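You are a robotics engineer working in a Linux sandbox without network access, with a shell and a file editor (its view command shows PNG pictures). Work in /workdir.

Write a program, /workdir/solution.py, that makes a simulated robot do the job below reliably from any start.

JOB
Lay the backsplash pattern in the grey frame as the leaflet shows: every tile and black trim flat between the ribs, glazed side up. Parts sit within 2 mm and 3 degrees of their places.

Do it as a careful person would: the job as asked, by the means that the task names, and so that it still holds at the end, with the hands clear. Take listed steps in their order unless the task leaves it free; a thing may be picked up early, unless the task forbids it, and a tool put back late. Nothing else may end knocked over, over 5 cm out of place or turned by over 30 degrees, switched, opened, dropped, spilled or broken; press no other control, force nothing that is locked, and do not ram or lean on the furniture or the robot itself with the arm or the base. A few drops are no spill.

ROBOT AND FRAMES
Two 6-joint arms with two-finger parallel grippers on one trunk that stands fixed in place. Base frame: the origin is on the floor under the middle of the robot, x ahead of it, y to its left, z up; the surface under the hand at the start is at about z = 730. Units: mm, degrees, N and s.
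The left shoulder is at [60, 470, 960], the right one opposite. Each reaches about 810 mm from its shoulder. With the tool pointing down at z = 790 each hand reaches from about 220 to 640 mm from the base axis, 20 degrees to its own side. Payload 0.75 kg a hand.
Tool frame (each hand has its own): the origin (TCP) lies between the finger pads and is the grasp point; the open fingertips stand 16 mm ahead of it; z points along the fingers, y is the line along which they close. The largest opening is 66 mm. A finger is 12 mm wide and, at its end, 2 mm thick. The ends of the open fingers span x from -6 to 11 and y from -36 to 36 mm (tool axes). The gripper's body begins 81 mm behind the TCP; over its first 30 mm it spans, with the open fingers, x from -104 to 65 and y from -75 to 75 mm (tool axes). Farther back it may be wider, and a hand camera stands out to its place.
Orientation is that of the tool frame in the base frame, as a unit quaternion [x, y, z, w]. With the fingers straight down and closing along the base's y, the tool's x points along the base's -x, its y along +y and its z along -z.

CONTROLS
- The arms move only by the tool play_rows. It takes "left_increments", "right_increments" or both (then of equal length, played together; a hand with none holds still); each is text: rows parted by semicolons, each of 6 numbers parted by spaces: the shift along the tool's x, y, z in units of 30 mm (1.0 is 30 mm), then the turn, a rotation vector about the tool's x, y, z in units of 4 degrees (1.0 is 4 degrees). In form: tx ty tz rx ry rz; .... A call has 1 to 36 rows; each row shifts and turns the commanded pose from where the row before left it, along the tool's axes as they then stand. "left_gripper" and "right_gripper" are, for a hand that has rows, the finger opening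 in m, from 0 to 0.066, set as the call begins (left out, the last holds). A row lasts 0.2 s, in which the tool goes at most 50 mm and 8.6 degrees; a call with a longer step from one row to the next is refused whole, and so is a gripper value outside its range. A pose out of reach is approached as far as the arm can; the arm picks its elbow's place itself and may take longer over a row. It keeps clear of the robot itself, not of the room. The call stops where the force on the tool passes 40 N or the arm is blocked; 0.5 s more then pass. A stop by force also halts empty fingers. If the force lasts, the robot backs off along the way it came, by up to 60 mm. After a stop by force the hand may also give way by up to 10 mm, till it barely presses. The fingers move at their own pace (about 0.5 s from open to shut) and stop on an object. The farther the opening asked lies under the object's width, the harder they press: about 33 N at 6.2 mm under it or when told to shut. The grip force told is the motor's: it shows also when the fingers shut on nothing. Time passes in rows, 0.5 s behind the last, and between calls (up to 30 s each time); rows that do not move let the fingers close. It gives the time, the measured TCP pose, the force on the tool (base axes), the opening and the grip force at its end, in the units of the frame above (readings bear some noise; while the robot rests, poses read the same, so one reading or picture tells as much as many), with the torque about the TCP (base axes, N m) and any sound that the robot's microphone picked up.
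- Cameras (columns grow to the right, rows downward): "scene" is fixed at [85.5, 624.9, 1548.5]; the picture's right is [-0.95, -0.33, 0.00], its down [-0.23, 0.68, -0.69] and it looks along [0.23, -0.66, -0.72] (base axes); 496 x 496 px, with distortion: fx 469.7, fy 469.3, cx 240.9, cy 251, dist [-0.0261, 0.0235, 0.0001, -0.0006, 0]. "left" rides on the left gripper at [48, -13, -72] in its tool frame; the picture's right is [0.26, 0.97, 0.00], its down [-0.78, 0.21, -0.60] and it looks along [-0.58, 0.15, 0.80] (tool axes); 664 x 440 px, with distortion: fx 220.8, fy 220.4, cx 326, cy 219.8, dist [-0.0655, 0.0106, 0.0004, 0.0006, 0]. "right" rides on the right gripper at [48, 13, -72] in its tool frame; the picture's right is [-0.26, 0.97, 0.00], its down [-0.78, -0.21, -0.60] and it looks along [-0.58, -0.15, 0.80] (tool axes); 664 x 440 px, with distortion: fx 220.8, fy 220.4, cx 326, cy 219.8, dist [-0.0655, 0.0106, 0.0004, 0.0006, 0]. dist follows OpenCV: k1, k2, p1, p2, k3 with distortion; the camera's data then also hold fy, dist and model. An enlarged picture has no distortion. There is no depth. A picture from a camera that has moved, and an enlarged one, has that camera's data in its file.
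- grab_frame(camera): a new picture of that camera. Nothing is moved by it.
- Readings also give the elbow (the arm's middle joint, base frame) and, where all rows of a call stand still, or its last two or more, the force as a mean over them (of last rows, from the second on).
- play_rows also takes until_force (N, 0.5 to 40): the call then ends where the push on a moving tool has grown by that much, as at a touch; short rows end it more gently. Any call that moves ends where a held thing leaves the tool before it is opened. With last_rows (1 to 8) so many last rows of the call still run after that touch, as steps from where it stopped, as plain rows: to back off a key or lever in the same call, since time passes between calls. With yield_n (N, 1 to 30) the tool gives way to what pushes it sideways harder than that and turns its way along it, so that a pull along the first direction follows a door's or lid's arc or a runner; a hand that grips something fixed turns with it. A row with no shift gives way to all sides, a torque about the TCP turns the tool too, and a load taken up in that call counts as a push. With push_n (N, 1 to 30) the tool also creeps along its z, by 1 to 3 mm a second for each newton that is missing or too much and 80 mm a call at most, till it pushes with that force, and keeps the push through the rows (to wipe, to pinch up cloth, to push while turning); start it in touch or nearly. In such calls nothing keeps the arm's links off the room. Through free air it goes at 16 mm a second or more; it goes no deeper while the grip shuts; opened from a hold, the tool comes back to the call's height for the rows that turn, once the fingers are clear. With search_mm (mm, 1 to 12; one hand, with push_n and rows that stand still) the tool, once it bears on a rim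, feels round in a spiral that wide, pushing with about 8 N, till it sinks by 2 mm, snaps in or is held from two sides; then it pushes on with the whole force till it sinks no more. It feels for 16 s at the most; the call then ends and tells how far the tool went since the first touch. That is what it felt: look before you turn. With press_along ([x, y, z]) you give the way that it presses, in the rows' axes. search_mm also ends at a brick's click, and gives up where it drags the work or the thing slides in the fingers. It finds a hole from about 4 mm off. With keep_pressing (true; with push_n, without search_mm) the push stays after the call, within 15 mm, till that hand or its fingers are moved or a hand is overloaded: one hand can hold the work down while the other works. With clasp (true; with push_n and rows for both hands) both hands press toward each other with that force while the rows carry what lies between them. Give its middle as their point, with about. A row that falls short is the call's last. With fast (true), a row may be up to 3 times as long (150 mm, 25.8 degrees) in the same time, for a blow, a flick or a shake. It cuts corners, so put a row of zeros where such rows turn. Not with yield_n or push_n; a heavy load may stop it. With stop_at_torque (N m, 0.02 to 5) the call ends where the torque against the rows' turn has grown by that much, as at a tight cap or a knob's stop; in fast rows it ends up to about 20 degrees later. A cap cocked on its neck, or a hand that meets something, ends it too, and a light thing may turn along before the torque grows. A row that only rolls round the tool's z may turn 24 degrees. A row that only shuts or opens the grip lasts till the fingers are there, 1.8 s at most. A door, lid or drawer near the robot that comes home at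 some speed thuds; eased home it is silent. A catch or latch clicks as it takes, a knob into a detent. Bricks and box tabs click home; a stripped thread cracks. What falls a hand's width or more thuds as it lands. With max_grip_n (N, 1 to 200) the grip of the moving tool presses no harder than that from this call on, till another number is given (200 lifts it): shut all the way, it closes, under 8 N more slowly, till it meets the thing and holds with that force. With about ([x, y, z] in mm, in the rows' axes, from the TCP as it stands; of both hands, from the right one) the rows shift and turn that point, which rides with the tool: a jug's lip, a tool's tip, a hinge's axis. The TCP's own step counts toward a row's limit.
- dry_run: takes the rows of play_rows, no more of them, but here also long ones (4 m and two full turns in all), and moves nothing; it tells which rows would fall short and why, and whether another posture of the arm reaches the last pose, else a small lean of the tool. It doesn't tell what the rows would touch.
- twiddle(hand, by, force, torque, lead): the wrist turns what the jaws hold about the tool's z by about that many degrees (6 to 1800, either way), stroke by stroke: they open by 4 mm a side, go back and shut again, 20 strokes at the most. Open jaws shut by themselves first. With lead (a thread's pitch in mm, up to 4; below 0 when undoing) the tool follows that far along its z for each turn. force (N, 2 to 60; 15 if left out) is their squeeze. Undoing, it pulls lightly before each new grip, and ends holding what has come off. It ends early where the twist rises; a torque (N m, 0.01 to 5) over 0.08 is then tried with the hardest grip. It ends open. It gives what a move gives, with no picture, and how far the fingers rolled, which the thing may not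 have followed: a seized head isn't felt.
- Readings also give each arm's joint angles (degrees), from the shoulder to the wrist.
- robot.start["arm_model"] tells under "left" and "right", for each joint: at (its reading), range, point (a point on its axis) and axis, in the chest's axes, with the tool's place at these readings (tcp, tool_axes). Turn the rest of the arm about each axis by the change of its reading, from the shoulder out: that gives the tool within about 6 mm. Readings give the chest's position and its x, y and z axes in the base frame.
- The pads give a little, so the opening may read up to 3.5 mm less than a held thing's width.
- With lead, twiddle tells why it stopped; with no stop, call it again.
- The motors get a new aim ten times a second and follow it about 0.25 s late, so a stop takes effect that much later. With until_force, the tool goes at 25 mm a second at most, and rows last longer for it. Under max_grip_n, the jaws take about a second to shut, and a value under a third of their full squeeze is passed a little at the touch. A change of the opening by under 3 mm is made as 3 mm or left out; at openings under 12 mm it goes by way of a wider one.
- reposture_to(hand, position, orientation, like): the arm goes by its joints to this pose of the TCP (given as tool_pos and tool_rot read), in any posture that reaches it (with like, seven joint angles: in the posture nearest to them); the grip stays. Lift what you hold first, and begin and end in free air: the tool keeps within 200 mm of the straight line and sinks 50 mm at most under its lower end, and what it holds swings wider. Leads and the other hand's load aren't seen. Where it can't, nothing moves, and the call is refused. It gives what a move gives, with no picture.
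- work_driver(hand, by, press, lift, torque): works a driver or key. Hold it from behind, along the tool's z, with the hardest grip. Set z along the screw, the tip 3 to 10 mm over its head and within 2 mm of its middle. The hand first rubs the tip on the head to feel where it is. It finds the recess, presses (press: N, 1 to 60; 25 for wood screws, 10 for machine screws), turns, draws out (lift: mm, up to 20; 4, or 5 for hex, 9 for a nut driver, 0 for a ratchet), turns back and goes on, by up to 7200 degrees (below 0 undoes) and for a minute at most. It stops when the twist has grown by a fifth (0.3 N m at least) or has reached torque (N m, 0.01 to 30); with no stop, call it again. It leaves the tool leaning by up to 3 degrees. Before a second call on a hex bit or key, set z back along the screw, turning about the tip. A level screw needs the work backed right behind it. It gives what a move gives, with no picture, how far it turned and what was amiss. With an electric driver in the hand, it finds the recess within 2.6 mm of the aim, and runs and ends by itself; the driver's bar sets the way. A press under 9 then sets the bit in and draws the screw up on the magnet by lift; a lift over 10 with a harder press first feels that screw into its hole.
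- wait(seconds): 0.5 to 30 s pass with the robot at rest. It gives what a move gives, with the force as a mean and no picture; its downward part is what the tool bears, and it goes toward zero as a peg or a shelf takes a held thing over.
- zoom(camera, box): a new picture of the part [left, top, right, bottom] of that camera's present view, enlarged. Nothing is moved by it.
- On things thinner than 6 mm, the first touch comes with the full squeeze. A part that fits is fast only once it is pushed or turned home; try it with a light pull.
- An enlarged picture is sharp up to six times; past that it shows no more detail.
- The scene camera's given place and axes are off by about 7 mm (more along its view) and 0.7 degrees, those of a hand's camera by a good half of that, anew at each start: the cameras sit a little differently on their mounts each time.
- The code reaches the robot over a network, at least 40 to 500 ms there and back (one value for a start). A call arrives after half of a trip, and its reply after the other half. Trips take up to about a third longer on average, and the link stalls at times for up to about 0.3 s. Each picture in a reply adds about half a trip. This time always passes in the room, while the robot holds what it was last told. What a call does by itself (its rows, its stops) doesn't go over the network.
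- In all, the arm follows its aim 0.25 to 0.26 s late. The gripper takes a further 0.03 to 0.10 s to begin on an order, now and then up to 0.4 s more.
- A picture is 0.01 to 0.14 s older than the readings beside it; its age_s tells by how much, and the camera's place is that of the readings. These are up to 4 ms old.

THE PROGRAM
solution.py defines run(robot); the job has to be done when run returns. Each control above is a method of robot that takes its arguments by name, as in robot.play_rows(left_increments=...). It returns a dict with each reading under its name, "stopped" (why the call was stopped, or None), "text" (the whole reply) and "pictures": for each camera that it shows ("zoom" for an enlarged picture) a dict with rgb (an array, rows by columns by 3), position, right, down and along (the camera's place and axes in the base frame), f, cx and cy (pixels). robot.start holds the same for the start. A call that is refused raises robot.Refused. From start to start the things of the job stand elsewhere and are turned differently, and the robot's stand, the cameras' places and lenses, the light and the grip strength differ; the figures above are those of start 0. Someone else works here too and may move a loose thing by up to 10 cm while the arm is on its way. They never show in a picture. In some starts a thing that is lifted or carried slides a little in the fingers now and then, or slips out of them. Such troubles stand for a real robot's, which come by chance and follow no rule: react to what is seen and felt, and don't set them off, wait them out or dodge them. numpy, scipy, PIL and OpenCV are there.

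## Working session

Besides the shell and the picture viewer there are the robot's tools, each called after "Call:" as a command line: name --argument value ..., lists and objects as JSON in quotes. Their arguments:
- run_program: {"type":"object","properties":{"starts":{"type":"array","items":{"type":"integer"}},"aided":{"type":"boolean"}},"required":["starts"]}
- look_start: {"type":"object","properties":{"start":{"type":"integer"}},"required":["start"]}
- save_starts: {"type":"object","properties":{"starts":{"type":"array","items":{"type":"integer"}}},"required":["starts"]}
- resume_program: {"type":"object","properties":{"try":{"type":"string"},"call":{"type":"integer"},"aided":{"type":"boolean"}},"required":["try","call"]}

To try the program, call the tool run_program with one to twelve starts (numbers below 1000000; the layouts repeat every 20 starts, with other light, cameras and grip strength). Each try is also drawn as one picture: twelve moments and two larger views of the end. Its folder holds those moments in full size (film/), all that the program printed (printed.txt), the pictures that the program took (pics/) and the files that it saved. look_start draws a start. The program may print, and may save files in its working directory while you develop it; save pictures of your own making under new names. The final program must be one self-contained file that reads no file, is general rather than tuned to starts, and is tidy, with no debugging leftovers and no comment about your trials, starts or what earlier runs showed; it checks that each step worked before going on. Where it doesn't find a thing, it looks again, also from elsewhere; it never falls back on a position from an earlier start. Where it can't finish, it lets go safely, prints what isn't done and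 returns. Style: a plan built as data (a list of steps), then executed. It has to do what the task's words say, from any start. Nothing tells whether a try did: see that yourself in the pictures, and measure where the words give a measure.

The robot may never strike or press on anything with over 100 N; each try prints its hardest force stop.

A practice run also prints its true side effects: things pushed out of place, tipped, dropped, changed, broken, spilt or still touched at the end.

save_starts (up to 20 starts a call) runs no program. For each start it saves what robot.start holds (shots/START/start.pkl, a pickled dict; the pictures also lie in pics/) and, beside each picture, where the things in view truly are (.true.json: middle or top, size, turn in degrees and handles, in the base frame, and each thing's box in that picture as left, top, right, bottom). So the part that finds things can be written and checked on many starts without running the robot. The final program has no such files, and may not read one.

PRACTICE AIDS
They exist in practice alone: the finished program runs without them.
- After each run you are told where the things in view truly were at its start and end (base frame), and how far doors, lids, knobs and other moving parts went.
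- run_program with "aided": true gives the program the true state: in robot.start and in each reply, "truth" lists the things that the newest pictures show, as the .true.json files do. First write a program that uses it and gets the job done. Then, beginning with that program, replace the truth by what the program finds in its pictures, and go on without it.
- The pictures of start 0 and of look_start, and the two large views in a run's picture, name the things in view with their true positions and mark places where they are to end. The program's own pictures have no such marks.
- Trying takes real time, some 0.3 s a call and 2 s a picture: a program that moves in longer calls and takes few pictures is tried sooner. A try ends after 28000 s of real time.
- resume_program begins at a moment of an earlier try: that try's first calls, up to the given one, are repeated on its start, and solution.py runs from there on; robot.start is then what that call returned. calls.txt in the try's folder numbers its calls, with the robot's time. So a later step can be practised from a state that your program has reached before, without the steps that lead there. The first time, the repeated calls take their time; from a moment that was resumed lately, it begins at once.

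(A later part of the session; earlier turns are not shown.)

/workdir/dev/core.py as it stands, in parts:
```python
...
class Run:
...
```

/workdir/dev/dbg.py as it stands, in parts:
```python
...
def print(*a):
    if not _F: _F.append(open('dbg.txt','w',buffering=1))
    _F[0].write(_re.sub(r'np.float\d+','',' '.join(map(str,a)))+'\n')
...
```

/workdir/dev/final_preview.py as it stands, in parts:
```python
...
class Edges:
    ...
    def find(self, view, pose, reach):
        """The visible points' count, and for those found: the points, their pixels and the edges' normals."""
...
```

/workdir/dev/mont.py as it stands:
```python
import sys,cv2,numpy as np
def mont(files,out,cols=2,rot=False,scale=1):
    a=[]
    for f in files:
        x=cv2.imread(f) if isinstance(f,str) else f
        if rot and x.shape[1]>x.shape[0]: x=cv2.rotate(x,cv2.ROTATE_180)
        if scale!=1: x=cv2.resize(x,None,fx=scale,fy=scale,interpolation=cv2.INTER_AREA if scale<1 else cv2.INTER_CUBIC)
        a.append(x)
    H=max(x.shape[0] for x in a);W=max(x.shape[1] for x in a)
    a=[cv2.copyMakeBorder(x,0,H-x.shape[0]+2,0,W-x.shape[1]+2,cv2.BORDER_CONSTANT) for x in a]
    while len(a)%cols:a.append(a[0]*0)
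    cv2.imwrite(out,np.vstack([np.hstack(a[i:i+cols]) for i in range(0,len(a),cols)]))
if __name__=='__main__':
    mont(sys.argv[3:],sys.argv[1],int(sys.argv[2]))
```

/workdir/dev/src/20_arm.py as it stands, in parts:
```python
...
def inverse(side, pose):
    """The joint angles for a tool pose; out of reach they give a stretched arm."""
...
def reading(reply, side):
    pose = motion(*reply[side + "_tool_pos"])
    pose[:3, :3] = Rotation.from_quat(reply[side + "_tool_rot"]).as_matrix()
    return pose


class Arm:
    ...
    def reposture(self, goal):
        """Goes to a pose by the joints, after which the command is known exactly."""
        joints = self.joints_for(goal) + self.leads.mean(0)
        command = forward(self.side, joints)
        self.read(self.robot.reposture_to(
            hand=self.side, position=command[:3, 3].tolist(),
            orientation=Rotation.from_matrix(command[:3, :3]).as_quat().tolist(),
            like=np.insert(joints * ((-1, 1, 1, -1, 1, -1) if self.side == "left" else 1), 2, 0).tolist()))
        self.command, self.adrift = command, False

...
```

```bash
cd /workdir/runs/045_start1022; cut -c1-200 dbg.txt | grep -v "^frame\|^gap" | head -150; cat printed.txt | tail -5
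```

```text
   frame left 546 605 moved [ 1.96 -6.11  1.14 -1.28 -1.04  0.9 ]
True
   frame left 612 650 moved [-0.47 -0.5  -0.5  -0.08 -0.27  0.01]
True
   frame left 515 523 moved [ 0.46  1.   -0.16  0.01  0.13  0.07]
True
   frame right 643 767 moved [ 9.66 -0.21  2.52  0.16 -2.62 -0.86]
True
   frame right 662 689 moved [-1.43  2.52 -4.64 -1.69 -0.29 -0.08]
True
   frame right 617 640 moved [ 2.27 -1.05 -1.4  -1.22 -0.12 -0.41]
True
   frame left 555 600 moved [-0.76  0.24  0.32 -0.01 -0.01  0.06]
True
   locate square [((1.43), 33, 84, 0)] [-9.73  4.92 -0.05 -0.   -0.   -0.  ]
   locate square [((1.82), 32, 78, 0)] [ -0.18  -4.2    1.15  -0.97 -21.35 -14.69]
   locate square [((1.4), 4, 84, 0)] [-7.4  -5.58  1.55 -1.76  2.46  0.56]
   locate square [((1.78), 29, 77, 0)] [ -0.15  -3.69   1.01  -1.11 -21.31 -14.68]
   locate square [((0.98), 10, 84, 0)] [ 8.94 -0.02 -0.03  0.    0.    0.79]
   locate square [((1.87), 36, 79, 0)] [ 3.85  3.6   0.33 -8.7   0.5   0.9 ]
   locate square [((1.01), 11, 84, 0)] [-8.99 -0.   -0.03 -0.   -0.    0.21]
   locate long [((3.0), 132, 132, 0)] [ 1.57 -0.23 -0.19  0.    0.05  0.  ]
   frame left 27 29 moved [ 1.08  1.95 -0.47 -0.01 -0.01  0.03]
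   locate long [((3.0), 132, 132, 0)] [ 1.12  3.84 -1.14 -0.01  0.04  0.18]
   frame left 25 29 moved [ 1.71  1.83 -0.31  0.04 -0.02  0.05]
   locate long [((3.0), 132, 132, 0)] [-0.39  0.21  0.33 -0.06 -0.23  0.04]
      found green long 0 [520.42 418.12 753.    -0.07  -0.13   0.32]
   locate long [((3.0), 132, 132, 0)] [-0.95 -0.17 -0.32  0.01 -0.04 -0.16]
   frame left 0 0 moved [ 0.  0.  0.  0. -0.  0.]
   locate long [((3.0), 132, 132, 0)] [-0.35 -3.47 -0.41  0.01 -0.    0.24]
   frame left 1 1 moved [ 0.17 -0.52  0.57  0.   -0.   -0.02]
   locate long [((3.0), 132, 132, 0)] [-0.22 -0.34  0.05  0.07  0.15  0.02]
      found green long 0 [402.47 500.57 753.32  -0.16   0.13 178.34]
   locate long [((3.0), 132, 132, 0)] [-0.11  0.31 -0.29 -0.   -0.01  0.26]
   frame left 37 38 moved [ 1.15  0.62  0.89 -0.02 -0.01 -0.07]
   locate long [((3.0), 132, 132, 0)] [-0.6  -1.47 -0.32  0.01 -0.01  0.17]
   frame left 45 47 moved [ 1.26  0.76  1.1  -0.05 -0.02 -0.04]
   locate long [((3.0), 132, 132, 0)] [ 0.16 -0.24  0.15  0.05  0.12 -0.  ]
      found green long 0 [ 284.81  415.45  753.55    0.17   -0.08 -179.7 ]
   locate long [((1.58), 51, 107, 0)] [-8.91  5.45 -0.05 -0.   -0.01 -9.17]
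   locate long [((3.0), 132, 132, 0)] [ 0.3  -0.43  0.16 -0.01  0.01 -0.03]
   frame left 0 0 moved [0. 0. 0. 0. 0. 0.]
   locate long [((2.96), 132, 132, 0)] [-0.27 -4.54 -1.21  0.02 -0.05  0.13]
   frame left 0 0 moved [ 0.  0.  0. -0. -0.  0.]
   locate long [((2.98), 132, 132, 0)] [-1.4  -0.72  0.38 -0.04 -0.36  0.04]
      found white long 0 [535.32 503.81 753.33   0.6   -0.08 173.13]
   locate long [((1.59), 52, 107, 0)] [-12.61   0.38  -0.05  -0.    -0.01  -7.64]
   locate long [((3.0), 132, 132, 0)] [ 0.54 -0.08  0.25 -0.01  0.01 -0.34]
   frame left 45 45 moved [ 1.29  1.29 -0.06 -0.05 -0.03 -0.03]
   locate long [((2.99), 132, 132, 0)] [ 0.91  2.82 -1.11 -0.    0.06  0.19]
   frame left 49 49 moved [ 1.7   1.14  0.09 -0.04 -0.05 -0.04]
   locate long [((2.98), 130, 132, 0)] [-0.05  0.16  0.44 -0.07 -0.08 -0.  ]
      found white long 0 [402.64 416.89 753.59  -0.08  -0.02   3.28]
   locate long [((1.4), 35, 132, 0)] [-7.6   8.35  0.8   1.37  1.1  -1.28]
   locate long [((1.31), 39, 132, 0)] [10.15  8.25 -2.12  2.94  0.85  0.97]
   locate long [((1.07), 21, 66, 0)] [ 4.64 -0.01  1.01 11.1   0.66 -9.72]
   locate long [((1.43), 40, 132, 0)] [-7.91  6.6   0.   -0.   -0.01  8.67]
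   locate long [((0.99), 18, 132, 0)] [-0.02 12.18 -0.04 -0.   -0.   -0.19]
   locate long [((1.4), 35, 132, 0)] [-8.48  9.33  0.91  1.26  1.19 -1.77]
   locate long [((1.39), 34, 132, 0)] [ 7.8  -8.73  0.83 -0.79 -1.1  -2.08]
   locate long [((1.03), 6, 132, 0)] [ 4.17 -4.67 -0.03 -0.   -0.    3.93]
   locate short trim [((2.61), 103, 103, 0)] [-0.12 -0.13  0.   -0.    0.   -0.03]
   locate long trim [((1.94), 102, 102, 0)] [-0.6   0.53  0.   -0.    0.   -0.24]
   locate square [((1.11), 9, 84, 0)] [-0.16 -4.64  0.02 -0.   -0.   -1.8 ]
   locate square [((1.08), 4, 84, 0)] [ 7.25 -7.32 -1.7   1.88  0.73  1.24]
   locate square [((1.03), 0, 84, 0)] [ 0. -0.  0. -0.  0. -0.]
   locate square [((1.18), 3, 84, 0)] [-8.1  -6.88 -1.78  0.39 -2.    1.2 ]
   locate square [((1.02), 0, 84, 0)] [ 0. -0.  0. -0. -0.  0.]
   locate square [((1.16), 3, 84, 0)] [ 4.52  9.34 -1.63 -1.41  1.28  0.89]
   locate long [((3.0), 132, 132, 0)] [-1.14  0.15 -0.22  0.   -0.06 -0.18]
   frame left 97 109 moved [ 0.43  2.25  0.35 -0.08 -0.09  0.13]
   locate long [((3.0), 132, 132, 0)] [ 2.44 -2.83 -0.73  0.01 -0.06  0.19]
   frame left 112 112 moved [-0.59  0.72  1.18  0.   -0.14  0.08]
   locate long [((3.0), 132, 132, 0)] [ 0.54  0.18 -0.41  0.04  0.06 -0.09]
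      found green long 0 [517.   333.84 752.65   0.08   0.07 178.29]
   locate long [((0.94), 6, 132, 0)] [-2.53 -9.62 -0.08 -0.   -0.    2.93]
   locate long [((3.0), 132, 132, 0)] [ 0.6   0.19 -0.24 -0.    0.03  0.22]
   frame left 101 101 moved [-0.61  0.81 -0.02 -0.06  0.06 -0.02]
   locate long [((3.0), 132, 132, 0)] [ 1.83  1.05 -0.75 -0.01  0.06  0.1 ]
   frame left 171 178 moved [-1.71  0.55 -0.02  0.09  0.23 -0.1 ]
   locate long [((3.0), 132, 132, 0)] [ 1.03 -0.21 -0.35 -0.02  0.27 -0.01]
      found white long 0 [400.43 333.21 752.66  -0.04   0.36   3.38]
   locate long [((1.09), 21, 132, 0)] [ 5.58 -0.01 -0.8   1.34  0.51  1.76]
   locate long [((1.04), 7, 85, 0)] [-0.66  5.64  1.36 -1.51 -2.15  6.61]
   locate long [((0.97), 11, 132, 0)] [-8.63 12.81  1.02 -1.93  1.12  0.15]
   locate long [((1.11), 22, 132, 0)] [-6.47 -0.46 -0.95 -1.31 -0.59  1.67]
   locate square [((3.0), 38, 38, 0)] [-2.54 -1.11  0.04  0.   -0.    0.71]
   frame right 3 4 moved [ 0.26  0.57  0.96 -0.04 -0.03  0.  ]
   locate square [((3.0), 84, 84, 0)] [-1.4  -3.88  0.44 -0.05  0.01 -0.94]
   frame right 103 107 moved [ 2.75 -0.33  0.78 -0.1   0.04 -0.29]
   locate square [((3.0), 84, 84, 0)] [-0.38 -0.61 -0.53 -0.9   0.16  0.09]
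      found yellow square 0 [ 366.06 -310.72  753.95   -0.88   -0.6    87.45]
   locate long [((3.0), 132, 132, 0)] [ 0.5   1.29 -0.23  0.01  0.03 -0.05]
   frame left 81 86 moved [ 0.08  0.31 -0.63 -0.03  0.09  0.04]
   locate long [((3.0), 132, 132, 0)] [ 1.18  2.49 -0.52 -0.    0.07  0.28]
   frame left 86 94 moved [ 0.15 -0.11 -0.3  -0.04 -0.04  0.03]
   locate long [((3.0), 132, 132, 0)] [ 0.2   0.16 -0.03 -0.01  0.19  0.  ]
      found white long 0 [281.83 332.94 753.22  -0.01   0.29   2.26]
   locate long trim [((3.0), 238, 238, 0)] [ 0.73 -0.31 -0.63 -0.    0.05 -0.03]
   frame left 537 625 moved [-0.32 -0.7  -0.41  0.41  0.38  0.12]
   locate long trim [((2.97), 228, 234, 0)] [ 1.61 -0.63  0.77  0.01  0.04  0.08]
   frame left 164 176 moved [-0.87 -0.42  0.94  0.06  0.08 -0.03]
   locate long trim [((2.96), 226, 234, 0)] [-0.65 -0.31 -0.1  -0.   -0.04  0.05]
      found black long trim 0 [293.41  93.18 762.04  -0.04   0.05  90.43]
   locate long trim [((3.0), 237, 238, 0)] [ 0.78 -1.1  -0.7  -0.    0.06  0.16]
   frame left 30 34 moved [-0.05  0.68 -0.03 -0.    0.    0.08]
   locate long trim [((2.93), 218, 234, 0)] [ 3.45  0.53  0.16 -0.    0.01  0.1 ]
   frame left 74 80 moved [-0.63  0.08  0.47  0.02  0.03  0.11]
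   locate long trim [((2.79), 185, 234, 0)] [-2.4  -0.23  0.68  0.06  0.03  0.03]
      found black long trim 0 [249.6   93.56 762.14  -0.03   0.11  90.52]
   locate short trim [((1.53), 30, 70, 1), ((1.8), 29, 71, -1)] [ 2.37 -6.34  6.43 -0.   -1.59 -0.72]
   locate square [((3.0), 84, 84, 0)] [-0.14 -0.45 -0.02  0.    0.   -0.15]
   frame right 1 2 moved [-0.03 -0.26 -0.41  0.01  0.    0.  ]
   locate square [((3.0), 84, 84, 0)] [ 1.32  0.49  0.2  -0.01 -0.07  0.24]
   frame right 4 13 moved [ 0.13 -0.04  0.08 -0.    0.    0.  ]
   locate square [((3.0), 84, 84, 0)] [ 0.64  0.05 -0.04 -0.04 -0.58 -0.02]
      found blue square 0 [ 284.66 -311.33  754.14   -0.03   -0.65    2.43]
   locate square [((3.0), 84, 84, 0)] [-0.82  0.29  0.16  0.    0.02 -0.03]
   frame right 55 55 moved [-0.97  0.99 -1.13 -0.07  0.23 -0.12]
   locate square [((3.0), 84, 84, 0)] [-1.72 -0.22  0.46  0.    0.08  0.01]
   frame right 114 141 moved [ 0.58  0.5   1.29 -0.26 -0.03 -0.28]
   locate square [((3.0), 84, 84, 0)] [-2.16 -0.5  -1.5   0.06  1.08 -0.05]
      found yellow square 0 [ 445.46 -230.3   753.13   -1.82    0.15  177.3 ]
   locate square [((3.0), 84, 84, 0)] [-0.2  -0.13  0.18  0.01  0.02 -0.06]
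   frame right 0 0 moved [ 0.  0.  0. -0.  0.  0.]
   locate square [((3.0), 84, 84, 0)] [-1.1  -0.01  0.35  0.01  0.08  0.27]
   frame right 15 18 moved [ 0.81  0.89  3.33 -0.11 -0.17  0.09]
   locate square [((3.0), 84, 84, 0)] [-0.73  0.39  0.2   0.06  0.86 -0.15]
      found white square 0 [ 443.68 -311.54  754.74   -1.49    0.14  178.26]
   locate short trim [((2.99), 71, 71, 0)] [ 0.11 -0.37 -0.02  0.    0.   -0.65]
   frame right 611 684 moved [-1.31 -0.55 -0.33 -0.26  0.02 -0.28]
   locate short trim [((2.31), 145, 148, 0)] [ 3.31  1.07  0.4  -0.    0.01  0.38]
   frame right 426 476 moved [-0.21 -1.08  1.44  0.17 -0.22  0.03]
   locate short trim [((2.93), 146, 148, 0)] [-1.37  0.74  0.61  0.02 -0.09 -0.02]
      found black short trim 0 [ 443.65 -160.18  763.      0.02   -0.08    0.74]
   locate short trim [((2.9), 58, 63, 0)] [ 0.   -0.88  0.   -0.    0.    0.18]
   locate short trim [((2.89), 57, 62, 0)] [ 0.01 -1.01  0.   -0.    0.    0.51]
   locate square [((2.82), 79, 84, 1)] [  1.4    2.53  -0.78 -42.65  17.34 -26.88]
   frame right 222 241 moved [ 0.68 -0.11 -1.05 -0.22 -0.08 -0.13]
   locate square [((2.91), 84, 84, 1)] [ 0.12 -1.84  0.19  0.64 -2.59 -5.68]
   frame right 356 425 moved [ 0.57 -0.37  0.28 -0.21 -0.25 -0.13]
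   locate square [((2.93), 83, 84, 1)] [0.57 0.12 0.14 0.3  1.08 0.33]
      found blue square 1 [341.09 -97.42 765.78 -44.05  -8.06  21.86]
   locate short trim [((0.8), 12, 124, 0)] [ 2.55 -0.02 -0.73  0.   -0.61 -1.32]
   locate short trim [((1.69), 33, 89, 0)] [-1.84 -5.76  3.24  0.    1.09  2.82]
   locate short trim [((2.83), 127, 131, 0)] [-3.44 -0.58 -0.21 -0.   -0.05  0.09]
   frame right 616 726 moved [-0.38  0.73 -0.17 -0.06 -0.06  0.03]
   locate short trim [((2.92), 138, 144, 0)] [-12.25   0.15 -13.7   -0.    -0.37   0.37]
   frame right 488 539 moved [ 0.15  1.2   0.46  0.02 -0.13 -0.11]
   locate short trim [((2.59), 96, 148, 0)] [ 0.6   0.02 -1.36  0.01  0.85 -0.37]
calls 993 s 2320
```

View /workdir/runs/045_start1022/film.png

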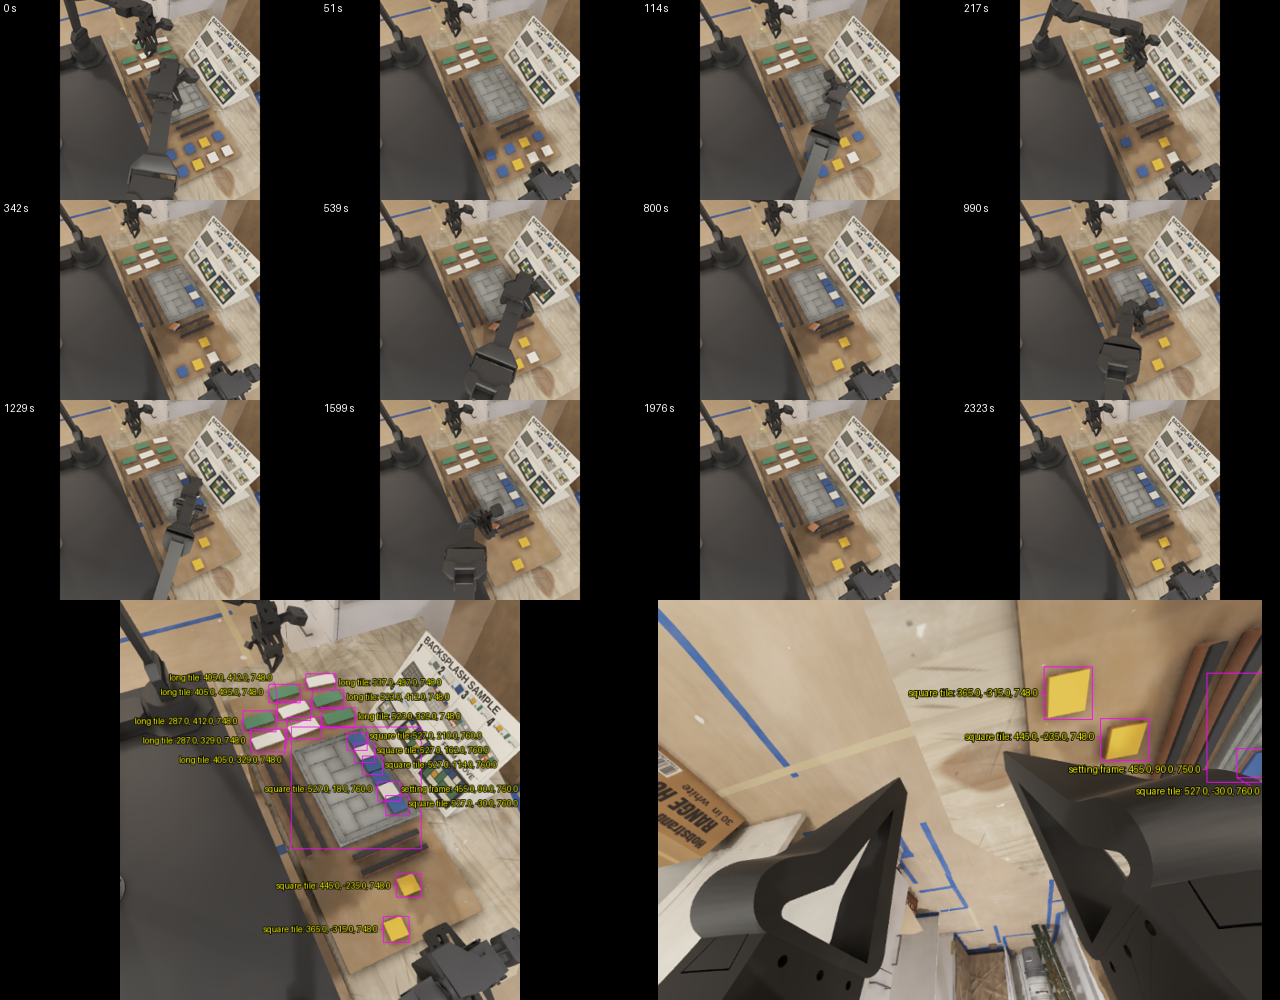

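```bash
cd /workdir/runs/045_start1022; grep -n "STEP\|survey\|found blue\|tile at\|taker\|grasp miss\|found black" dbg.txt | cut -c1-190 | head -100
```

```text
104:      found black long trim 0 [293.41  93.18 762.04  -0.04   0.05  90.43]
110:      found black long trim 0 [249.6   93.56 762.14  -0.03   0.11  90.52]
117:      found blue square 0 [ 284.66 -311.33  754.14   -0.03   -0.65    2.43]
135:      found black short trim 0 [ 443.65 -160.18  763.      0.02   -0.08    0.74]
143:      found blue square 1 [341.09 -97.42 765.78 -44.05  -8.06  21.86]
151:      found black short trim 0 [ 442.73 -116.32  762.58    0.69   -0.   -179.76]
152:   survey missing {} 20
153:   STEP blue square tile at row 1, column 3 put_down right 8/0/-12/8.0 call 111 
158:   grasp miss [-0.57  1.04 -1.07 -0.    0.09 -0.14]
162:   STEP blue square tile at row 1, column 3 lay left 0/0/0/5.0 call 127 (array([ 1, -1]), 10, -90, (3.5))
167:   grasp miss [ 0.1  -1.74 -0.55  0.1  -0.05  0.34]
170:blue square tile at row 1, column 3: the left arm stopped on its way: stopped in row 8 (left hand): the held thing left the tool; the commanded pose is now the measured one
177:      found blue square 0 [430.83  62.44 770.45 -11.18  -3.37  50.17]
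178:   survey missing {} 20
179:   STEP blue square tile at row 1, column 3 lay left 0/0/0/5.0 call 149 (array([ 1, -1]), 10, -90, (3.5))
184:   grasp miss [ 1.16  0.3   0.94 -0.1  -0.15 -0.03]
201:   SEAT blue square tile at row 1, column 3 [0.33 0.64 0.56] [ 0.06  0.37 -0.3  -0.31  0.37 -0.68] [0.46 0.46 1.3  2.41 2.17 0.59] TRUE [0. 0. 0.] yaw -1 tilt 0 frame [455.0, 90.0] -90.0
202:   STEP white square tile at row 1, column 2 put_down right 8/0/-12/8.0 call 176 
207:   grasp miss [-0.62 -0.4  -0.53 -0.16 -0.36  0.14]
211:   STEP white square tile at row 1, column 2 lay left 0/0/0/5.0 call 193 (array([ 1, -1]), 10, -90, (3.5))
216:   grasp miss [-0.94  0.76 -0.23  0.05  0.31 -0.14]
219:white square tile at row 1, column 2: the left arm stopped on its way: stopped in row 4 (left hand): the held thing left the tool; the commanded pose is now the measured one
227:   survey missing {} 20
228:   STEP white square tile at row 1, column 2 lay left 0/0/0/5.0 call 215 (array([ 1, -1]), 10, -90, (3.5))
233:   grasp miss [ 0.55 -1.17  0.53 -0.09  0.19  0.35]
253:   SEAT white square tile at row 1, column 2 [0.53 0.25 0.61] [-0.43 -0.16  0.4  -0.18  0.35 -0.24] [0.46 0.45 0.86 1.56 1.41 0.51] TRUE [0. 0. 0.] yaw 0 tilt 0 frame [455.0, 90.0] -90.0
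254:   STEP blue square tile at row 1, column 1 stand_up right 16/0/-12/8.0 call 243 
259:   grasp miss [ 1.43 -2.28 -0.38 -0.1   0.06  0.07]
264:   taker miss [   4.17 -183.8   175.44   59.91  -54.18  -18.94] True
265:   taker 0.0 44.0
266:blue square tile at row 1, column 1: the other hand did not get hold of the part
273:      found blue square 1 [342.39 -97.45 766.13 -43.89  -8.13  21.7 ]
274:   survey missing {} 20
275:   STEP blue square tile at row 1, column 1 stand_up right 16/0/-12/8.0 call 293 
280:   grasp miss [ 0.44 -0.03 -0.64  0.08  0.05 -0.12]
285:   taker miss [   9.27 -184.53  196.86   61.24  -54.94  -21.06] True
286:   taker 0.0 44.0
287:blue square tile at row 1, column 1: the other hand did not get hold of the part
294:      found blue square 1 [340.65 -98.37 766.24 -26.66 -39.41 -63.57]
295:   survey missing {} 20
296:   STEP blue square tile at row 1, column 1 stand_up right 16/0/-12/8.0 call 343 
301:   grasp miss [-0.46 -0.45  0.03 -0.08  0.01  0.  ]
306:   taker miss [  15.11 -184.2   199.03   62.52  -53.12  -21.56] True
307:   taker 0.0 44.0
308:blue square tile at row 1, column 1: the other hand did not get hold of the part
315:      found blue square 1 [339.97 -98.03 766.41 -42.66  -8.12  21.92]
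316:   survey missing {} 20
317:   STEP blue square tile at row 1, column 1 stand_up right 16/0/-12/8.0 call 394 
322:   grasp miss [ 0.53 -1.04 -1.01  0.38 -0.01 -0.02]
327:   taker miss [  13.81 -186.3   196.98   62.02  -53.01  -21.29] True
328:   taker 0.0 44.0
329:blue square tile at row 1, column 1: the other hand did not get hold of the part
336:      found blue square 1 [339.88 -98.03 766.59 -26.03 -37.47 -63.56]
337:   survey missing {} 20
338:   STEP blue square tile at row 1, column 1 stand_up right 16/0/-12/8.0 call 442 
343:   grasp miss [ 0.19  0.4   0.58  0.1  -0.29  0.07]
348:   taker miss [  19.86 -185.74  198.03   62.45  -52.34  -21.28] True
349:   taker 0.0 44.0
350:blue square tile at row 1, column 1: the other hand did not get hold of the part
358:      found blue square 1 [ 337.63 -100.29  767.05  -46.     31.14  106.06]
359:   survey missing {} 20
360:   STEP blue square tile at row 1, column 1 stand_up right 16/0/-12/8.0 call 492 
365:   grasp miss [ 0.22 -0.01 -0.6  -0.08  0.11  0.23]
370:   taker miss [   6.55 -172.44  211.45   60.1   -54.97  -20.83] True
371:   taker 0.0 44.0
372:blue square tile at row 1, column 1: the other hand did not get hold of the part
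379:      found blue square 1 [337.87 -99.18 766.98 -25.74 -38.37 -61.89]
380:   survey missing {} 20
381:   STEP blue square tile at row 1, column 1 stand_up right 16/0/-12/8.0 call 543 
386:   grasp miss [ 0.16 -0.99 -1.23  0.15 -0.24 -0.2 ]
391:   taker miss [  16.96 -186.03  196.62   62.47  -52.18  -21.54] True
392:   taker 0.0 44.0
393:blue square tile at row 1, column 1: the other hand did not get hold of the part
400:      found blue square 1 [337.71 -99.82 768.4  -18.01 -35.26 -65.57]
401:   survey missing {} 20
402:   STEP blue square tile at row 1, column 1 stand_up right 0/0/-12/8.0 call 593 
407:   grasp miss [-0.02 -0.29 -0.64 -0.35 -0.02 -0.1 ]
412:   taker miss [  27.78 -133.64  283.59   61.14  -51.04  -23.83] True
413:   taker 0.0 44.0
414:blue square tile at row 1, column 1: the other hand did not get hold of the part
421:      found blue square 1 [336.48 -99.92 768.48 -34.55 -11.24  21.29]
422:   survey missing {} 20
423:   STEP blue square tile at row 1, column 1 stand_up right 0/0/-12/8.0 call 639 
428:   grasp miss [-1.25  0.54 -0.5  -0.09  0.22 -0.2 ]
433:   taker miss [  35.97 -148.13  263.6    61.22  -48.8   -23.53] True
434:   taker 0.0 44.0
435:blue square tile at row 1, column 1: the other hand did not get hold of the part
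442:      found blue square 1 [337.92 -98.34 767.15 -42.01  -7.6   21.82]
443:   survey missing {} 20
444:   STEP blue square tile at row 1, column 1 stand_up right 0/0/-12/8.0 call 685 
449:   grasp miss [ 0.13 -0.86 -1.35  0.19 -0.16  0.29]
454:   taker miss [  31.93 -112.47  290.34   56.34  -51.26  -23.07] True
455:   taker 0.0 44.0
456:blue square tile at row 1, column 1: the other hand did not get hold of the part
463:      found blue square 1 [336.36 -99.23 768.92 -13.26 -32.17 -68.17]
464:   survey missing {} 20
465:   STEP blue square tile at row 1, column 1 stand_up right 0/0/-12/8.0 call 735 
470:   grasp miss [-0.07  1.22 -0.02 -0.29  0.24 -0.05]
475:   taker miss [  40.68 -170.16  234.09   64.3   -48.9   -22.31] True
476:   taker 0.0 44.0
```

```bash
cd /workdir/runs/045_start1022; sed -n 254,274p dbg.txt | cut -c1-200; sed -n 476,560p dbg.txt | grep -v "locate\|frame " | cut -c1-200; cat /workdir/dev/dbg.py; cat /workdir/dev/core.py
```

```text
   STEP blue square tile at row 1, column 1 stand_up right 16/0/-12/8.0 call 243 
   frame right 244 264 moved [-0.21 -0.48 -0.95 -0.07 -0.27 -0.09]
   part 84 84 moved [-0.96  0.88  1.49 -1.01  1.57 -0.6 ] 166.0
   frame right 189 209 moved [ 0.01  0.31 -0.47 -0.   -0.32 -0.16]
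   part 84 84 moved [ 0.6   0.05 -0.5   0.1  -0.42  0.06] 170.0
   grasp miss [ 1.43 -2.28 -0.38 -0.1   0.06  0.07]
   held 67 67 moved [-1.01  0.67 -0.4  -0.62  1.05  0.25] 44.0
   held 65 66 moved [-0.2   0.13  0.11  0.01 -0.12 -0.04] 44.0
   frame right 49 55 moved [-0.65 -0.03  0.69 -0.    0.02 -0.04]
   frame left 308 390 moved [-0.64  0.86  1.1   0.1  -0.02  0.  ]
   taker miss [   4.17 -183.8   175.44   59.91  -54.18  -18.94] True
   taker 0.0 44.0
blue square tile at row 1, column 1: the other hand did not get hold of the part
   frame left 761 880 moved [ 0.06 -1.33  0.6   0.23 -0.02  0.05]
   locate square [((2.92), 84, 84, 1)] [ -0.56   2.46   1.31 -45.83   7.09 -15.39]
   frame right 228 246 moved [ 0.16 -0.25  0.36 -0.06 -0.07 -0.07]
   locate square [((2.89), 84, 84, 1)] [ 1.29  1.42 -2.88  1.29 -0.88 -0.23]
   frame right 387 438 moved [ 0.05 -0.74  0.25 -0.2   0.04 -0.13]
   locate square [((2.94), 84, 84, 1)] [ 0.65 -0.06  0.12  0.59  1.11  0.25]
      found blue square 1 [342.39 -97.45 766.13 -43.89  -8.13  21.7 ]
   survey missing {} 20
   taker 0.0 44.0
blue square tile at row 1, column 1: the other hand did not get hold of the part
      found blue square 1 [334.25 -99.22 768.33 -12.95 -30.55 -69.19]
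   survey missing {} 20
   STEP blue square tile at row 1, column 1 stand_up right 0/0/-12/8.0 call 784 
   part 84 84 moved [-0.29  0.5   1.81 -1.33  2.79 -0.24] 161.0
   part 84 84 moved [ 0.35  0.14 -0.81 -0.87  0.45 -0.45] 211.0
   grasp miss [-0.59  0.77  0.36  0.23 -0.05  0.04]
   held 64 64 moved [-0.51  0.54 -0.1   0.36 -0.36 -0.75] 44.0
   held 62 64 moved [-0.03  0.18  0.1   0.06  0.1   0.08] 44.0
   taker miss [  39.74 -171.91  224.44   63.78  -48.98  -21.73] True
   taker 0.0 44.0
blue square tile at row 1, column 1: the other hand did not get hold of the part
      found blue square 1 [332.72 -99.19 768.19 -28.99 -10.8   17.4 ]
   survey missing {} 20
   STEP blue square tile at row 1, column 1 stand_up right 0/0/-12/8.0 call 833 
   part 84 84 moved [-0.12  0.34  1.22 -1.65  3.03 -0.32] 171.0
   part 84 84 moved [ 0.25  0.08 -0.65 -0.83 -0.39 -0.36] 212.0
   grasp miss [-1.01 -0.01 -0.78  0.03  0.19  0.08]
   held 65 65 moved [-0.24  0.63  0.42  0.24 -0.02 -0.16] 44.0
   held 65 65 moved [-0.07  0.1   0.2  -0.05  0.32  0.08] 44.0
   taker miss [  34.47 -176.31  216.27   63.45  -49.2   -21.57] True
   taker 0.0 44.0
blue square tile at row 1, column 1: the other hand did not get hold of the part
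      found blue square 1 [331.74 -99.36 768.14 -29.23  -9.98  17.72]
   survey missing {} 20
   STEP blue square tile at row 1, column 1 stand_up right 0/0/-12/8.0 call 882 
   part 84 84 moved [-0.1   0.44  1.56 -1.78  3.29 -0.61] 167.0
   part 84 84 moved [ 0.36 -0.05 -1.14 -0.84 -0.56 -0.26] 218.0
   grasp miss [ 0.83 -0.47 -0.16  0.17  0.05  0.15]
   held 66 66 moved [-0.58  0.55  0.46  0.36  0.01 -0.7 ] 44.0
   held 66 66 moved [ 0.03  0.12 -0.03  0.05 -0.1   0.01] 44.0
   taker miss [  35.26 -174.8   217.89   62.9   -49.62  -21.64] True
   taker 0.0 44.0
blue square tile at row 1, column 1: the other hand did not get hold of the part
      found blue square 1 [329.74 -99.83 768.64 -21.56 -13.42  17.83]
   survey missing {} 20
   STEP blue square tile at row 1, column 1 stand_up left 0/0/-12/8.0 call 935 
   part 61 84 moved [-0.54  0.36  1.91  1.45  2.54 -0.3 ] 83.0
   part 75 84 moved [ 0.3  -0.14 -1.36  1.51  0.26  0.22] 122.0
   grasp miss [ 0.74  1.59  0.43  0.05  0.25 -0.15]
   held 62 67 moved [ 1.28 -0.57 -0.47  0.38 -0.24 -0.56] 44.0
   held 64 66 moved [-0.04 -0.08 -0.11  0.    0.6   0.03] 44.0
   taker miss [-0.17 -0.16 -0.44 -0.15 -0.08  0.1 ] False
   taker 44.0 44.0

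# ---- development harness (not part of the final program)
import pickle as _pk, time as _tm, traceback as _tb, copy as _cp
np.set_printoptions(precision=2,suppress=True,linewidth=200)
import builtins as _b, re as _re
_F=[]
def print(*a):
    if not _F: _F.append(open('dbg.txt','w',buffering=1))
    _F[0].write(_re.sub(r'np.float\d+','',' '.join(map(str,a)))+'\n')
class Logged:
    drop=None
    def __init__(s,robot,n0=0):
        s._r=robot;s.start=robot.start;s.Refused=robot.Refused;s.log=[('start',{},s._strip(robot.start),0)];s.n=n0;s.last=robot.start
    def _strip(s,r):
        r=dict(r)
        if r.get('pictures'): r['pictures']={k:{a:b for a,b in p.items() if a!='rgb'} for k,p in r['pictures'].items()}
        return r
    def __getattr__(s,name):
        if name.startswith('_'): raise AttributeError(name)
        def f(**kw):
            if name=='play_rows' and s.drop:
                (side,frac,op),s.drop=s.drop,None;key=side+'_increments';rows=kw[key].split(';');k=int(frac*(len(rows)-2))+1
                if len(rows)>2:
                    r=f(**{**kw,key:';'.join(rows[:k])})
                    if r['stopped']: return r
                    r=dict(f(**{key:';'.join(rows[k:k+2]),side+'_gripper':min(op,66)/1000}));r['stopped']='INJECTED drop';return r
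            t=_tm.time();s.n+=1;r=getattr(s._r,name)(**kw);s.log.append((name,dict(kw),s._strip(r),_tm.time()-t))
            if 'left_tool_pos' in r: s.last=r
            if r.get('stopped'): print('   [stopped]',r['stopped'])
            return r
        return f
    def __reduce__(s): return (dict,())
NOTES=[]
def note(robot,tag,**kw): NOTES.append(dict(n=robot.n,tag=tag,**_cp.deepcopy(kw)))
main=run
def run(robot):
    r=Logged(robot);t=_tm.time()
    try: main(r)
    except Exception: print(_tb.format_exc())
    _b.print('calls',r.n,'s',round(_tm.time()-t));print('calls',r.n,'real s',round(_tm.time()-t),'robot s',r.last['time_s'])
    _pk.dump((r.log,NOTES),open('log.pkl','wb'))
def say(*a): print('  ',*a)
def snap(cell,arm,tag):
    note(cell.robot,tag,side=arm.side,off=arm.offsets,me=arm.mount_error,grey=arm.grey,frame=cell.frame,cov=cell.calibration.covariance,
         parts=[(p.colour,p.shape,p.pose,p.place and p.place.name,p.seat,p.fallen,p.stray) for p in cell.parts])
def truth(cell,part,cellpose):
    t=next((l[2]['truth'] for l in cell.robot.log[::-1] if l[2].get('truth')),None)
    if not t or part.is_trim: return ''
    f=[x for l in cell.robot.log for x in l[2].get('truth') or [] if 'frame' in x['name']][-1]
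    F=motion(*f['centre'][:2],754,rz=wrap(f['yaw']+90,180));C=F@cellpose
    c=[x for x in t if 'tile' in x['name']]
    if not c: return 'no truth'
    x=min(c,key=lambda x:norm(np.subtract(x['centre'][:2],C[:2,3])))
    return f"TRUE {apply(inv(C),x['centre'])+(0,0,6)} yaw {wrap(x['yaw']-heading(C),90):.0f} tilt {x['tilt']} frame {f['centre'][:2]} {f['yaw']}"
def checkpoint(cell,name):
    _pk.dump(dict(n=cell.robot.n,arms={h:{k:v for k,v in a.__dict__.items() if k!='robot'} for h,a in cell.arms.items()},fs=cell.calibration.frame_state,cov=cell.calibration.covariance,
      parts=[(p.colour,p.shape,p.pose,p.place and p.place.name,p.seat,p.fallen,p.stray) for p in cell.parts]),open(f'cp_{name}.pkl','wb'));print('checkpoint',name,'call',cell.robot.n)
def restore(robot,path):
    d=_pk.load(open(path,'rb'));robot.start=_pk.load(open('/workdir/shots/0/start.pkl','rb'));c=Cell(robot);pl={p.name:p for p in itertools.chain(*LEAFLET)}
    for h,a in d['arms'].items(): c.arms[h].__dict__.update(a)
    c.calibration.frame_state=d['fs'];c.calibration.covariance=d['cov'];c.parts=[Part(a,b,p,*r,place=pl.get(n),seat=s) for a,b,p,n,s,*r in d['parts']];c.board=motion(*c.frame[:3,3])
    for a in c.arms.values():
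        a.adrift=True
    return c
def restore_note(robot,folder,n):
    """state as at the picture of call n of that try (resume from that call)"""
    log,notes=_pk.load(open(f'/workdir/runs/{folder}/log.pkl','rb'));robot.n=n;at=[l[2] for l in log[:n+1+len(log)-1-notes[-1]['n'] if 0 else n+1] if 'left_tool_pos' in l[2]][-1]
    robot.start=dict(_pk.load(open('/workdir/shots/0/start.pkl','rb')),**{k:v for k,v in at.items() if k!='pictures'});c=Cell(robot);pl={p.name:p for p in PLACES};robot.last=robot.start
    for h,a in c.arms.items():
        nt=[x for x in notes if x['side']==h and x['n']<=n][-1];a.offsets=nt['off'].copy();a.mount_error=nt['me'].copy();a.grey=nt['grey'];a.adrift=True
    nt=[x for x in notes if x['n']<=n][-1];c.calibration.frame_state=np.r_[nt['frame'][:3,3],heading(nt['frame'])];c.calibration.covariance=nt['cov']
    nt2=[x for x in notes if x['n']>n][0]
    c.parts=[Part(a,b,p,*r,place=pl.get(m),seat=s) for a,b,p,m,s,*r in nt2['parts']];c.board=motion(*c.frame[:3,3])
    return c
def where(arm,tag): print('      ',tag,'tip',apply(arm.pose,TIP),'tilt %.1f'%tilt(arm.pose),'lead',arm.lead,'F',arm.robot.last[arm.side+'_ft_force'],arm.opening)
def scene_zoom(robot,p,half=24):
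    c=_pk.load(open('/workdir/shots/3/start.pkl','rb'))['pictures']['scene'];d=np.asarray(p)-c['position'];x,y,z=(d@np.array(c[k]) for k in('right','down','along'))
    u,v=x/z*c['f']+c['cx'],y/z*c['f']+c['cy'];robot.zoom(camera='scene',box=[int(u-half),int(v-half),int(u+half),int(v+half)])
import glob,os,pickle,json,sys,time
_d=os.path.dirname(os.path.abspath(__file__))
for _f in sorted(glob.glob(_d+'/src/[0-9]*.py')): exec(compile(open(_f).read(),_f,'exec'))
from mont import mont
np.set_printoptions(precision=2,suppress=True,linewidth=200)
class FakeRobot:
    def __init__(s,start): s.start=start
def bgr(v,k=1): return cv2.resize(v.rgb[...,::-1].astype(np.uint8),None,fx=k,fy=k,interpolation=cv2.INTER_CUBIC)
def dots(v,im,X,col=(0,0,255),k=1):
    for u in v.project(X[X[:,2]>10]):
        if abs(u).max()<5000: cv2.circle(im,tuple((((u+.5)*k-.5)*16).astype(int)),10,col,-1,cv2.LINE_AA,4)
    return im
def outl(im,m,col=(0,255,0)):
    cv2.drawContours(im,cv2.findContours(m.astype(np.uint8),cv2.RETR_LIST,cv2.CHAIN_APPROX_NONE)[0],-1,col,1);return im
def shot(s): return pickle.load(open(f'/workdir/shots/{s}/start.pkl','rb'))
class Run:
    def __init__(s,n,st=None):
        s.dir=glob.glob(f'/workdir/runs/{n:03d}_start{"*" if st is None else st}')[0];s.log,s.notes=pickle.load(open(s.dir+'/log.pkl','rb'))
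        import re;m=re.findall(r'^calls (\d+)',open((glob.glob(s.dir+'/dbg.txt')+[s.dir+'/printed.txt'])[0]).read(),re.M);k=int(m[-1])+1-len(s.log) if m else 0
        grabs=[i for i,l in enumerate(s.log) if l[0]=='grab_frame']
        if len(grabs)==len(s.notes):
            for i,nt in list(zip(grabs,s.notes))[::-1]: nt['i']=i
            out=[];last=0
            for nt in s.notes:
                seg=s.log[last:nt['i']+1];last=nt['i']+1;pad=nt['n']+1-len(out)-len(seg);out+=(seg[:1]+[('x',{},{},0)]*pad+seg[1:]) if len(seg)>1 else [('x',{},{},0)]*pad+seg
            s.log=out+s.log[last:]
        else: s.log=s.log[:1]+[('x',{},{},0)]*k+s.log[1:]
    def note(s,n): return [x for x in s.notes if x['n']==n][0]
    def picture(s,i,cam=None):
        k=cam or list(s.log[i][2]['pictures'])[0];p=dict(s.log[i][2]['pictures'][k]);p['rgb']=cv2.imread(s.file(i,k))[...,::-1].copy();return p
    def file(s,i,k):
        if i==0: return f'{s.dir}/pics/000_{k}.png'
        fs=sorted((f for f in glob.glob(s.dir+'/pics/*.png') if '/000_' not in f),key=lambda f:int(os.path.basename(f).split('_')[0]))
        return fs[-sum(1 for l in s.log[i:] if l[2].get('pictures'))]
    def reply(s,i):
        while i and 'left_tool_pos' not in s.log[i][2]: i-=1
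        return s.log[i][2] if 'left_tool_pos' in s.log[i][2] else shot(0)
    def view(s,nt):
        a=Arm(FakeRobot(s.reply(nt['n'])),nt['side']);a.offsets=nt['off'].copy();a.mount_error=nt['me'].copy();a.grey=nt['grey'];return View(a,s.picture(nt['n']))
    def commands(s,h):
        T=reading(s.log[0][2],h)
        for i,(n,kw,r,_) in enumerate(s.log):
            if n=='play_rows' and h+'_increments' in kw:
                for row in kw[h+'_increments'].split(';'): T=T@motion(*np.array(row.split(),float)*[30,30,30,4,4,4])
                yield i,T,reading(r,h),r
def show_part(v,p,pose,m=None,k=2,crop=True,others=()):
    m=v.covered() if m is None else m
    es=list(part_edges(v,p,pose,m,others));im=show_edges(v,pose,es,k,4);e=es[0]
    outl(im,cv2.resize(m.astype(np.uint8),None,fx=k,fy=k,interpolation=cv2.INTER_NEAREST),(255,128,0))
    if crop:
        u=v.project(apply(pose,e.points));c=((u.clip(0,[im.shape[1]/k,im.shape[0]/k]).min(0)+u.clip(0,[im.shape[1]/k,im.shape[0]/k]).max(0))/2*k).astype(int)
        x0=int(np.clip(c[0]-260,0,max(0,im.shape[1]-520)));y0=int(np.clip(c[1]-220,0,max(0,im.shape[0]-440)));im=im[y0:y0+440,x0:x0+520]
    return im
def say(*a):
    if os.environ.get('V'): print('  ',*a)
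PL={p.name:p for p in itertools.chain(*LEAFLET)}
def parts_of(nt): return [Part(a,b,p.copy(),*r,place=PL.get(n),seat=s) for a,b,p,n,s,*r in nt['parts']]
def save(ims,cols=2,name='a',scale=1): mont(ims,f'/workdir/v/{name}.png',cols,scale=scale)
def show_edges(v,pose,sets,k=2,reach=3):
    im=bgr(v,k)
    for e in sets:
        X=apply(pose,e.points);ok=(X[:,2]>15)&(norm(X,axis=1)<2.3*v.focal)&~v.at(e.hidden,v.project(X));dots(v,im,X[ok],(0,0,255),k)
        for u in e.find(v,pose,reach)[2]: cv2.circle(im,tuple((((u+.5)*k-.5)*16).astype(int)),12,(0,255,0),-1,cv2.LINE_AA,4)
    return im
```

```bash
cd /workdir/dev; cat > q114.py <<'EOF'
from core import *
r=Run(45,1022)
for i in range(256,275):
    n,kw,rep,_=r.log[i]
    print(i,n,{k:(v if not isinstance(v,str) or len(v)<20 else v.count(';')+1) for k,v in kw.items() if k not in('like','orientation')})
    if 'left_tool_pos' in rep and n!='grab_frame':
        print('   L',rep['left_tool_pos'],inverse('left',reading(rep,'left')),'R',rep['right_tool_pos'],inverse('right',reading(rep,'right')))
        t=rep['text'];print('   ',t[:t.find('time_s')][:400])
EOF
python3 q114.py
```

```text
256 play_rows {'left_gripper': 0.066, 'left_increments': 12}
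   L [420.8, 100.3, 975.4] [-45.45  32.24  59.09  -0.63  86.88 -45.66] R [343.7, -447.5, 937.0] [  6.74  -9.39 124.93  -3.51  63.39   8.74]
    
257 grab_frame {'camera': 'left'}
258 play_rows {'left_gripper': 0.066, 'left_increments': 9}
   L [419.2, 51.1, 916.6] [-49.18  42.22  52.74  -0.58  82.96 -49.58] R [343.5, -447.6, 937.1] [  6.72  -9.44 124.96  -3.51  63.41   8.72]
    
259 grab_frame {'camera': 'left'}
260 play_rows {'left_gripper': 0.066, 'left_increments': 9}
   L [422.5, 39.4, 828.7] [-53.81  43.25  69.58  13.2   57.25 -60.47] R [343.4, -447.6, 937.1] [  6.72  -9.46 124.98  -3.51  63.4    8.72]
    
261 grab_frame {'camera': 'left'}
262 play_rows {'left_gripper': 0.066, 'left_increments': 12}
   L [381.2, 42.2, 822.3] [ -67.96   38.88   93.46   67.58   48.01 -116.34] R [343.4, -447.7, 937.1] [  6.7   -9.46 124.98  -3.51  63.4    8.7 ]
    
263 grab_frame {'camera': 'left'}
264 play_rows {'left_gripper': 0.059, 'left_increments': 15}
   L [415.6, 25.7, 813.8] [-51.41  51.34  55.66   0.25  69.93 -20.02] R [343.4, -447.7, 937.1] [  6.7   -9.46 124.98  -3.51  63.4    8.7 ]
    
265 grab_frame {'camera': 'left'}
266 play_rows {'left_increments': 1}
   L [415.8, 24.6, 795.1] [-51.27  53.79  54.58  -0.34  69.3  -19.22] R [343.4, -447.7, 937.1] [  6.7   -9.46 124.98  -3.51  63.4    8.7 ]
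    
267 grab_frame {'camera': 'left'}
268 play_rows {'left_increments': 3}
   L [415.5, 24.3, 782.0] [-51.17  54.96  54.91  -0.79  67.79 -18.83] R [343.4, -447.7, 937.1] [  6.71  -9.53 125.06  -3.53  63.29   8.72]
    
269 play_rows {'left_gripper': 0.0, 'left_increments': 1}
   L [415.5, 24.5, 781.7] [-51.15  54.95  55.    -0.8   67.72 -18.82] R [343.4, -447.7, 937.1] [  6.71  -9.53 125.06  -3.53  63.29   8.72]
    
270 play_rows {'left_increments': 1}
   L [414.9, 25.5, 804.9] [-51.11  52.72  54.73  -0.85  70.31 -18.79] R [343.4, -447.7, 937.1] [  6.71  -9.53 125.06  -3.53  63.29   8.72]
    
271 grab_frame {'camera': 'left'}
272 play_rows {'left_increments': 16}
   L [524.2, 160.6, 801.9] [-37.18  46.88  67.63  11.48  58.96  46.95] R [343.4, -447.7, 937.2] [  6.71  -9.54 125.04  -3.53  63.31   8.72]
    
273 grab_frame {'camera': 'left'}
274 play_rows {'left_increments': 2}
   L [525.6, 159.0, 792.6] [-37.16  48.3   66.76  11.31  58.58  46.48] R [343.4, -447.7, 937.2] [  6.71  -9.54 125.04  -3.53  63.31   8.72]
    
```

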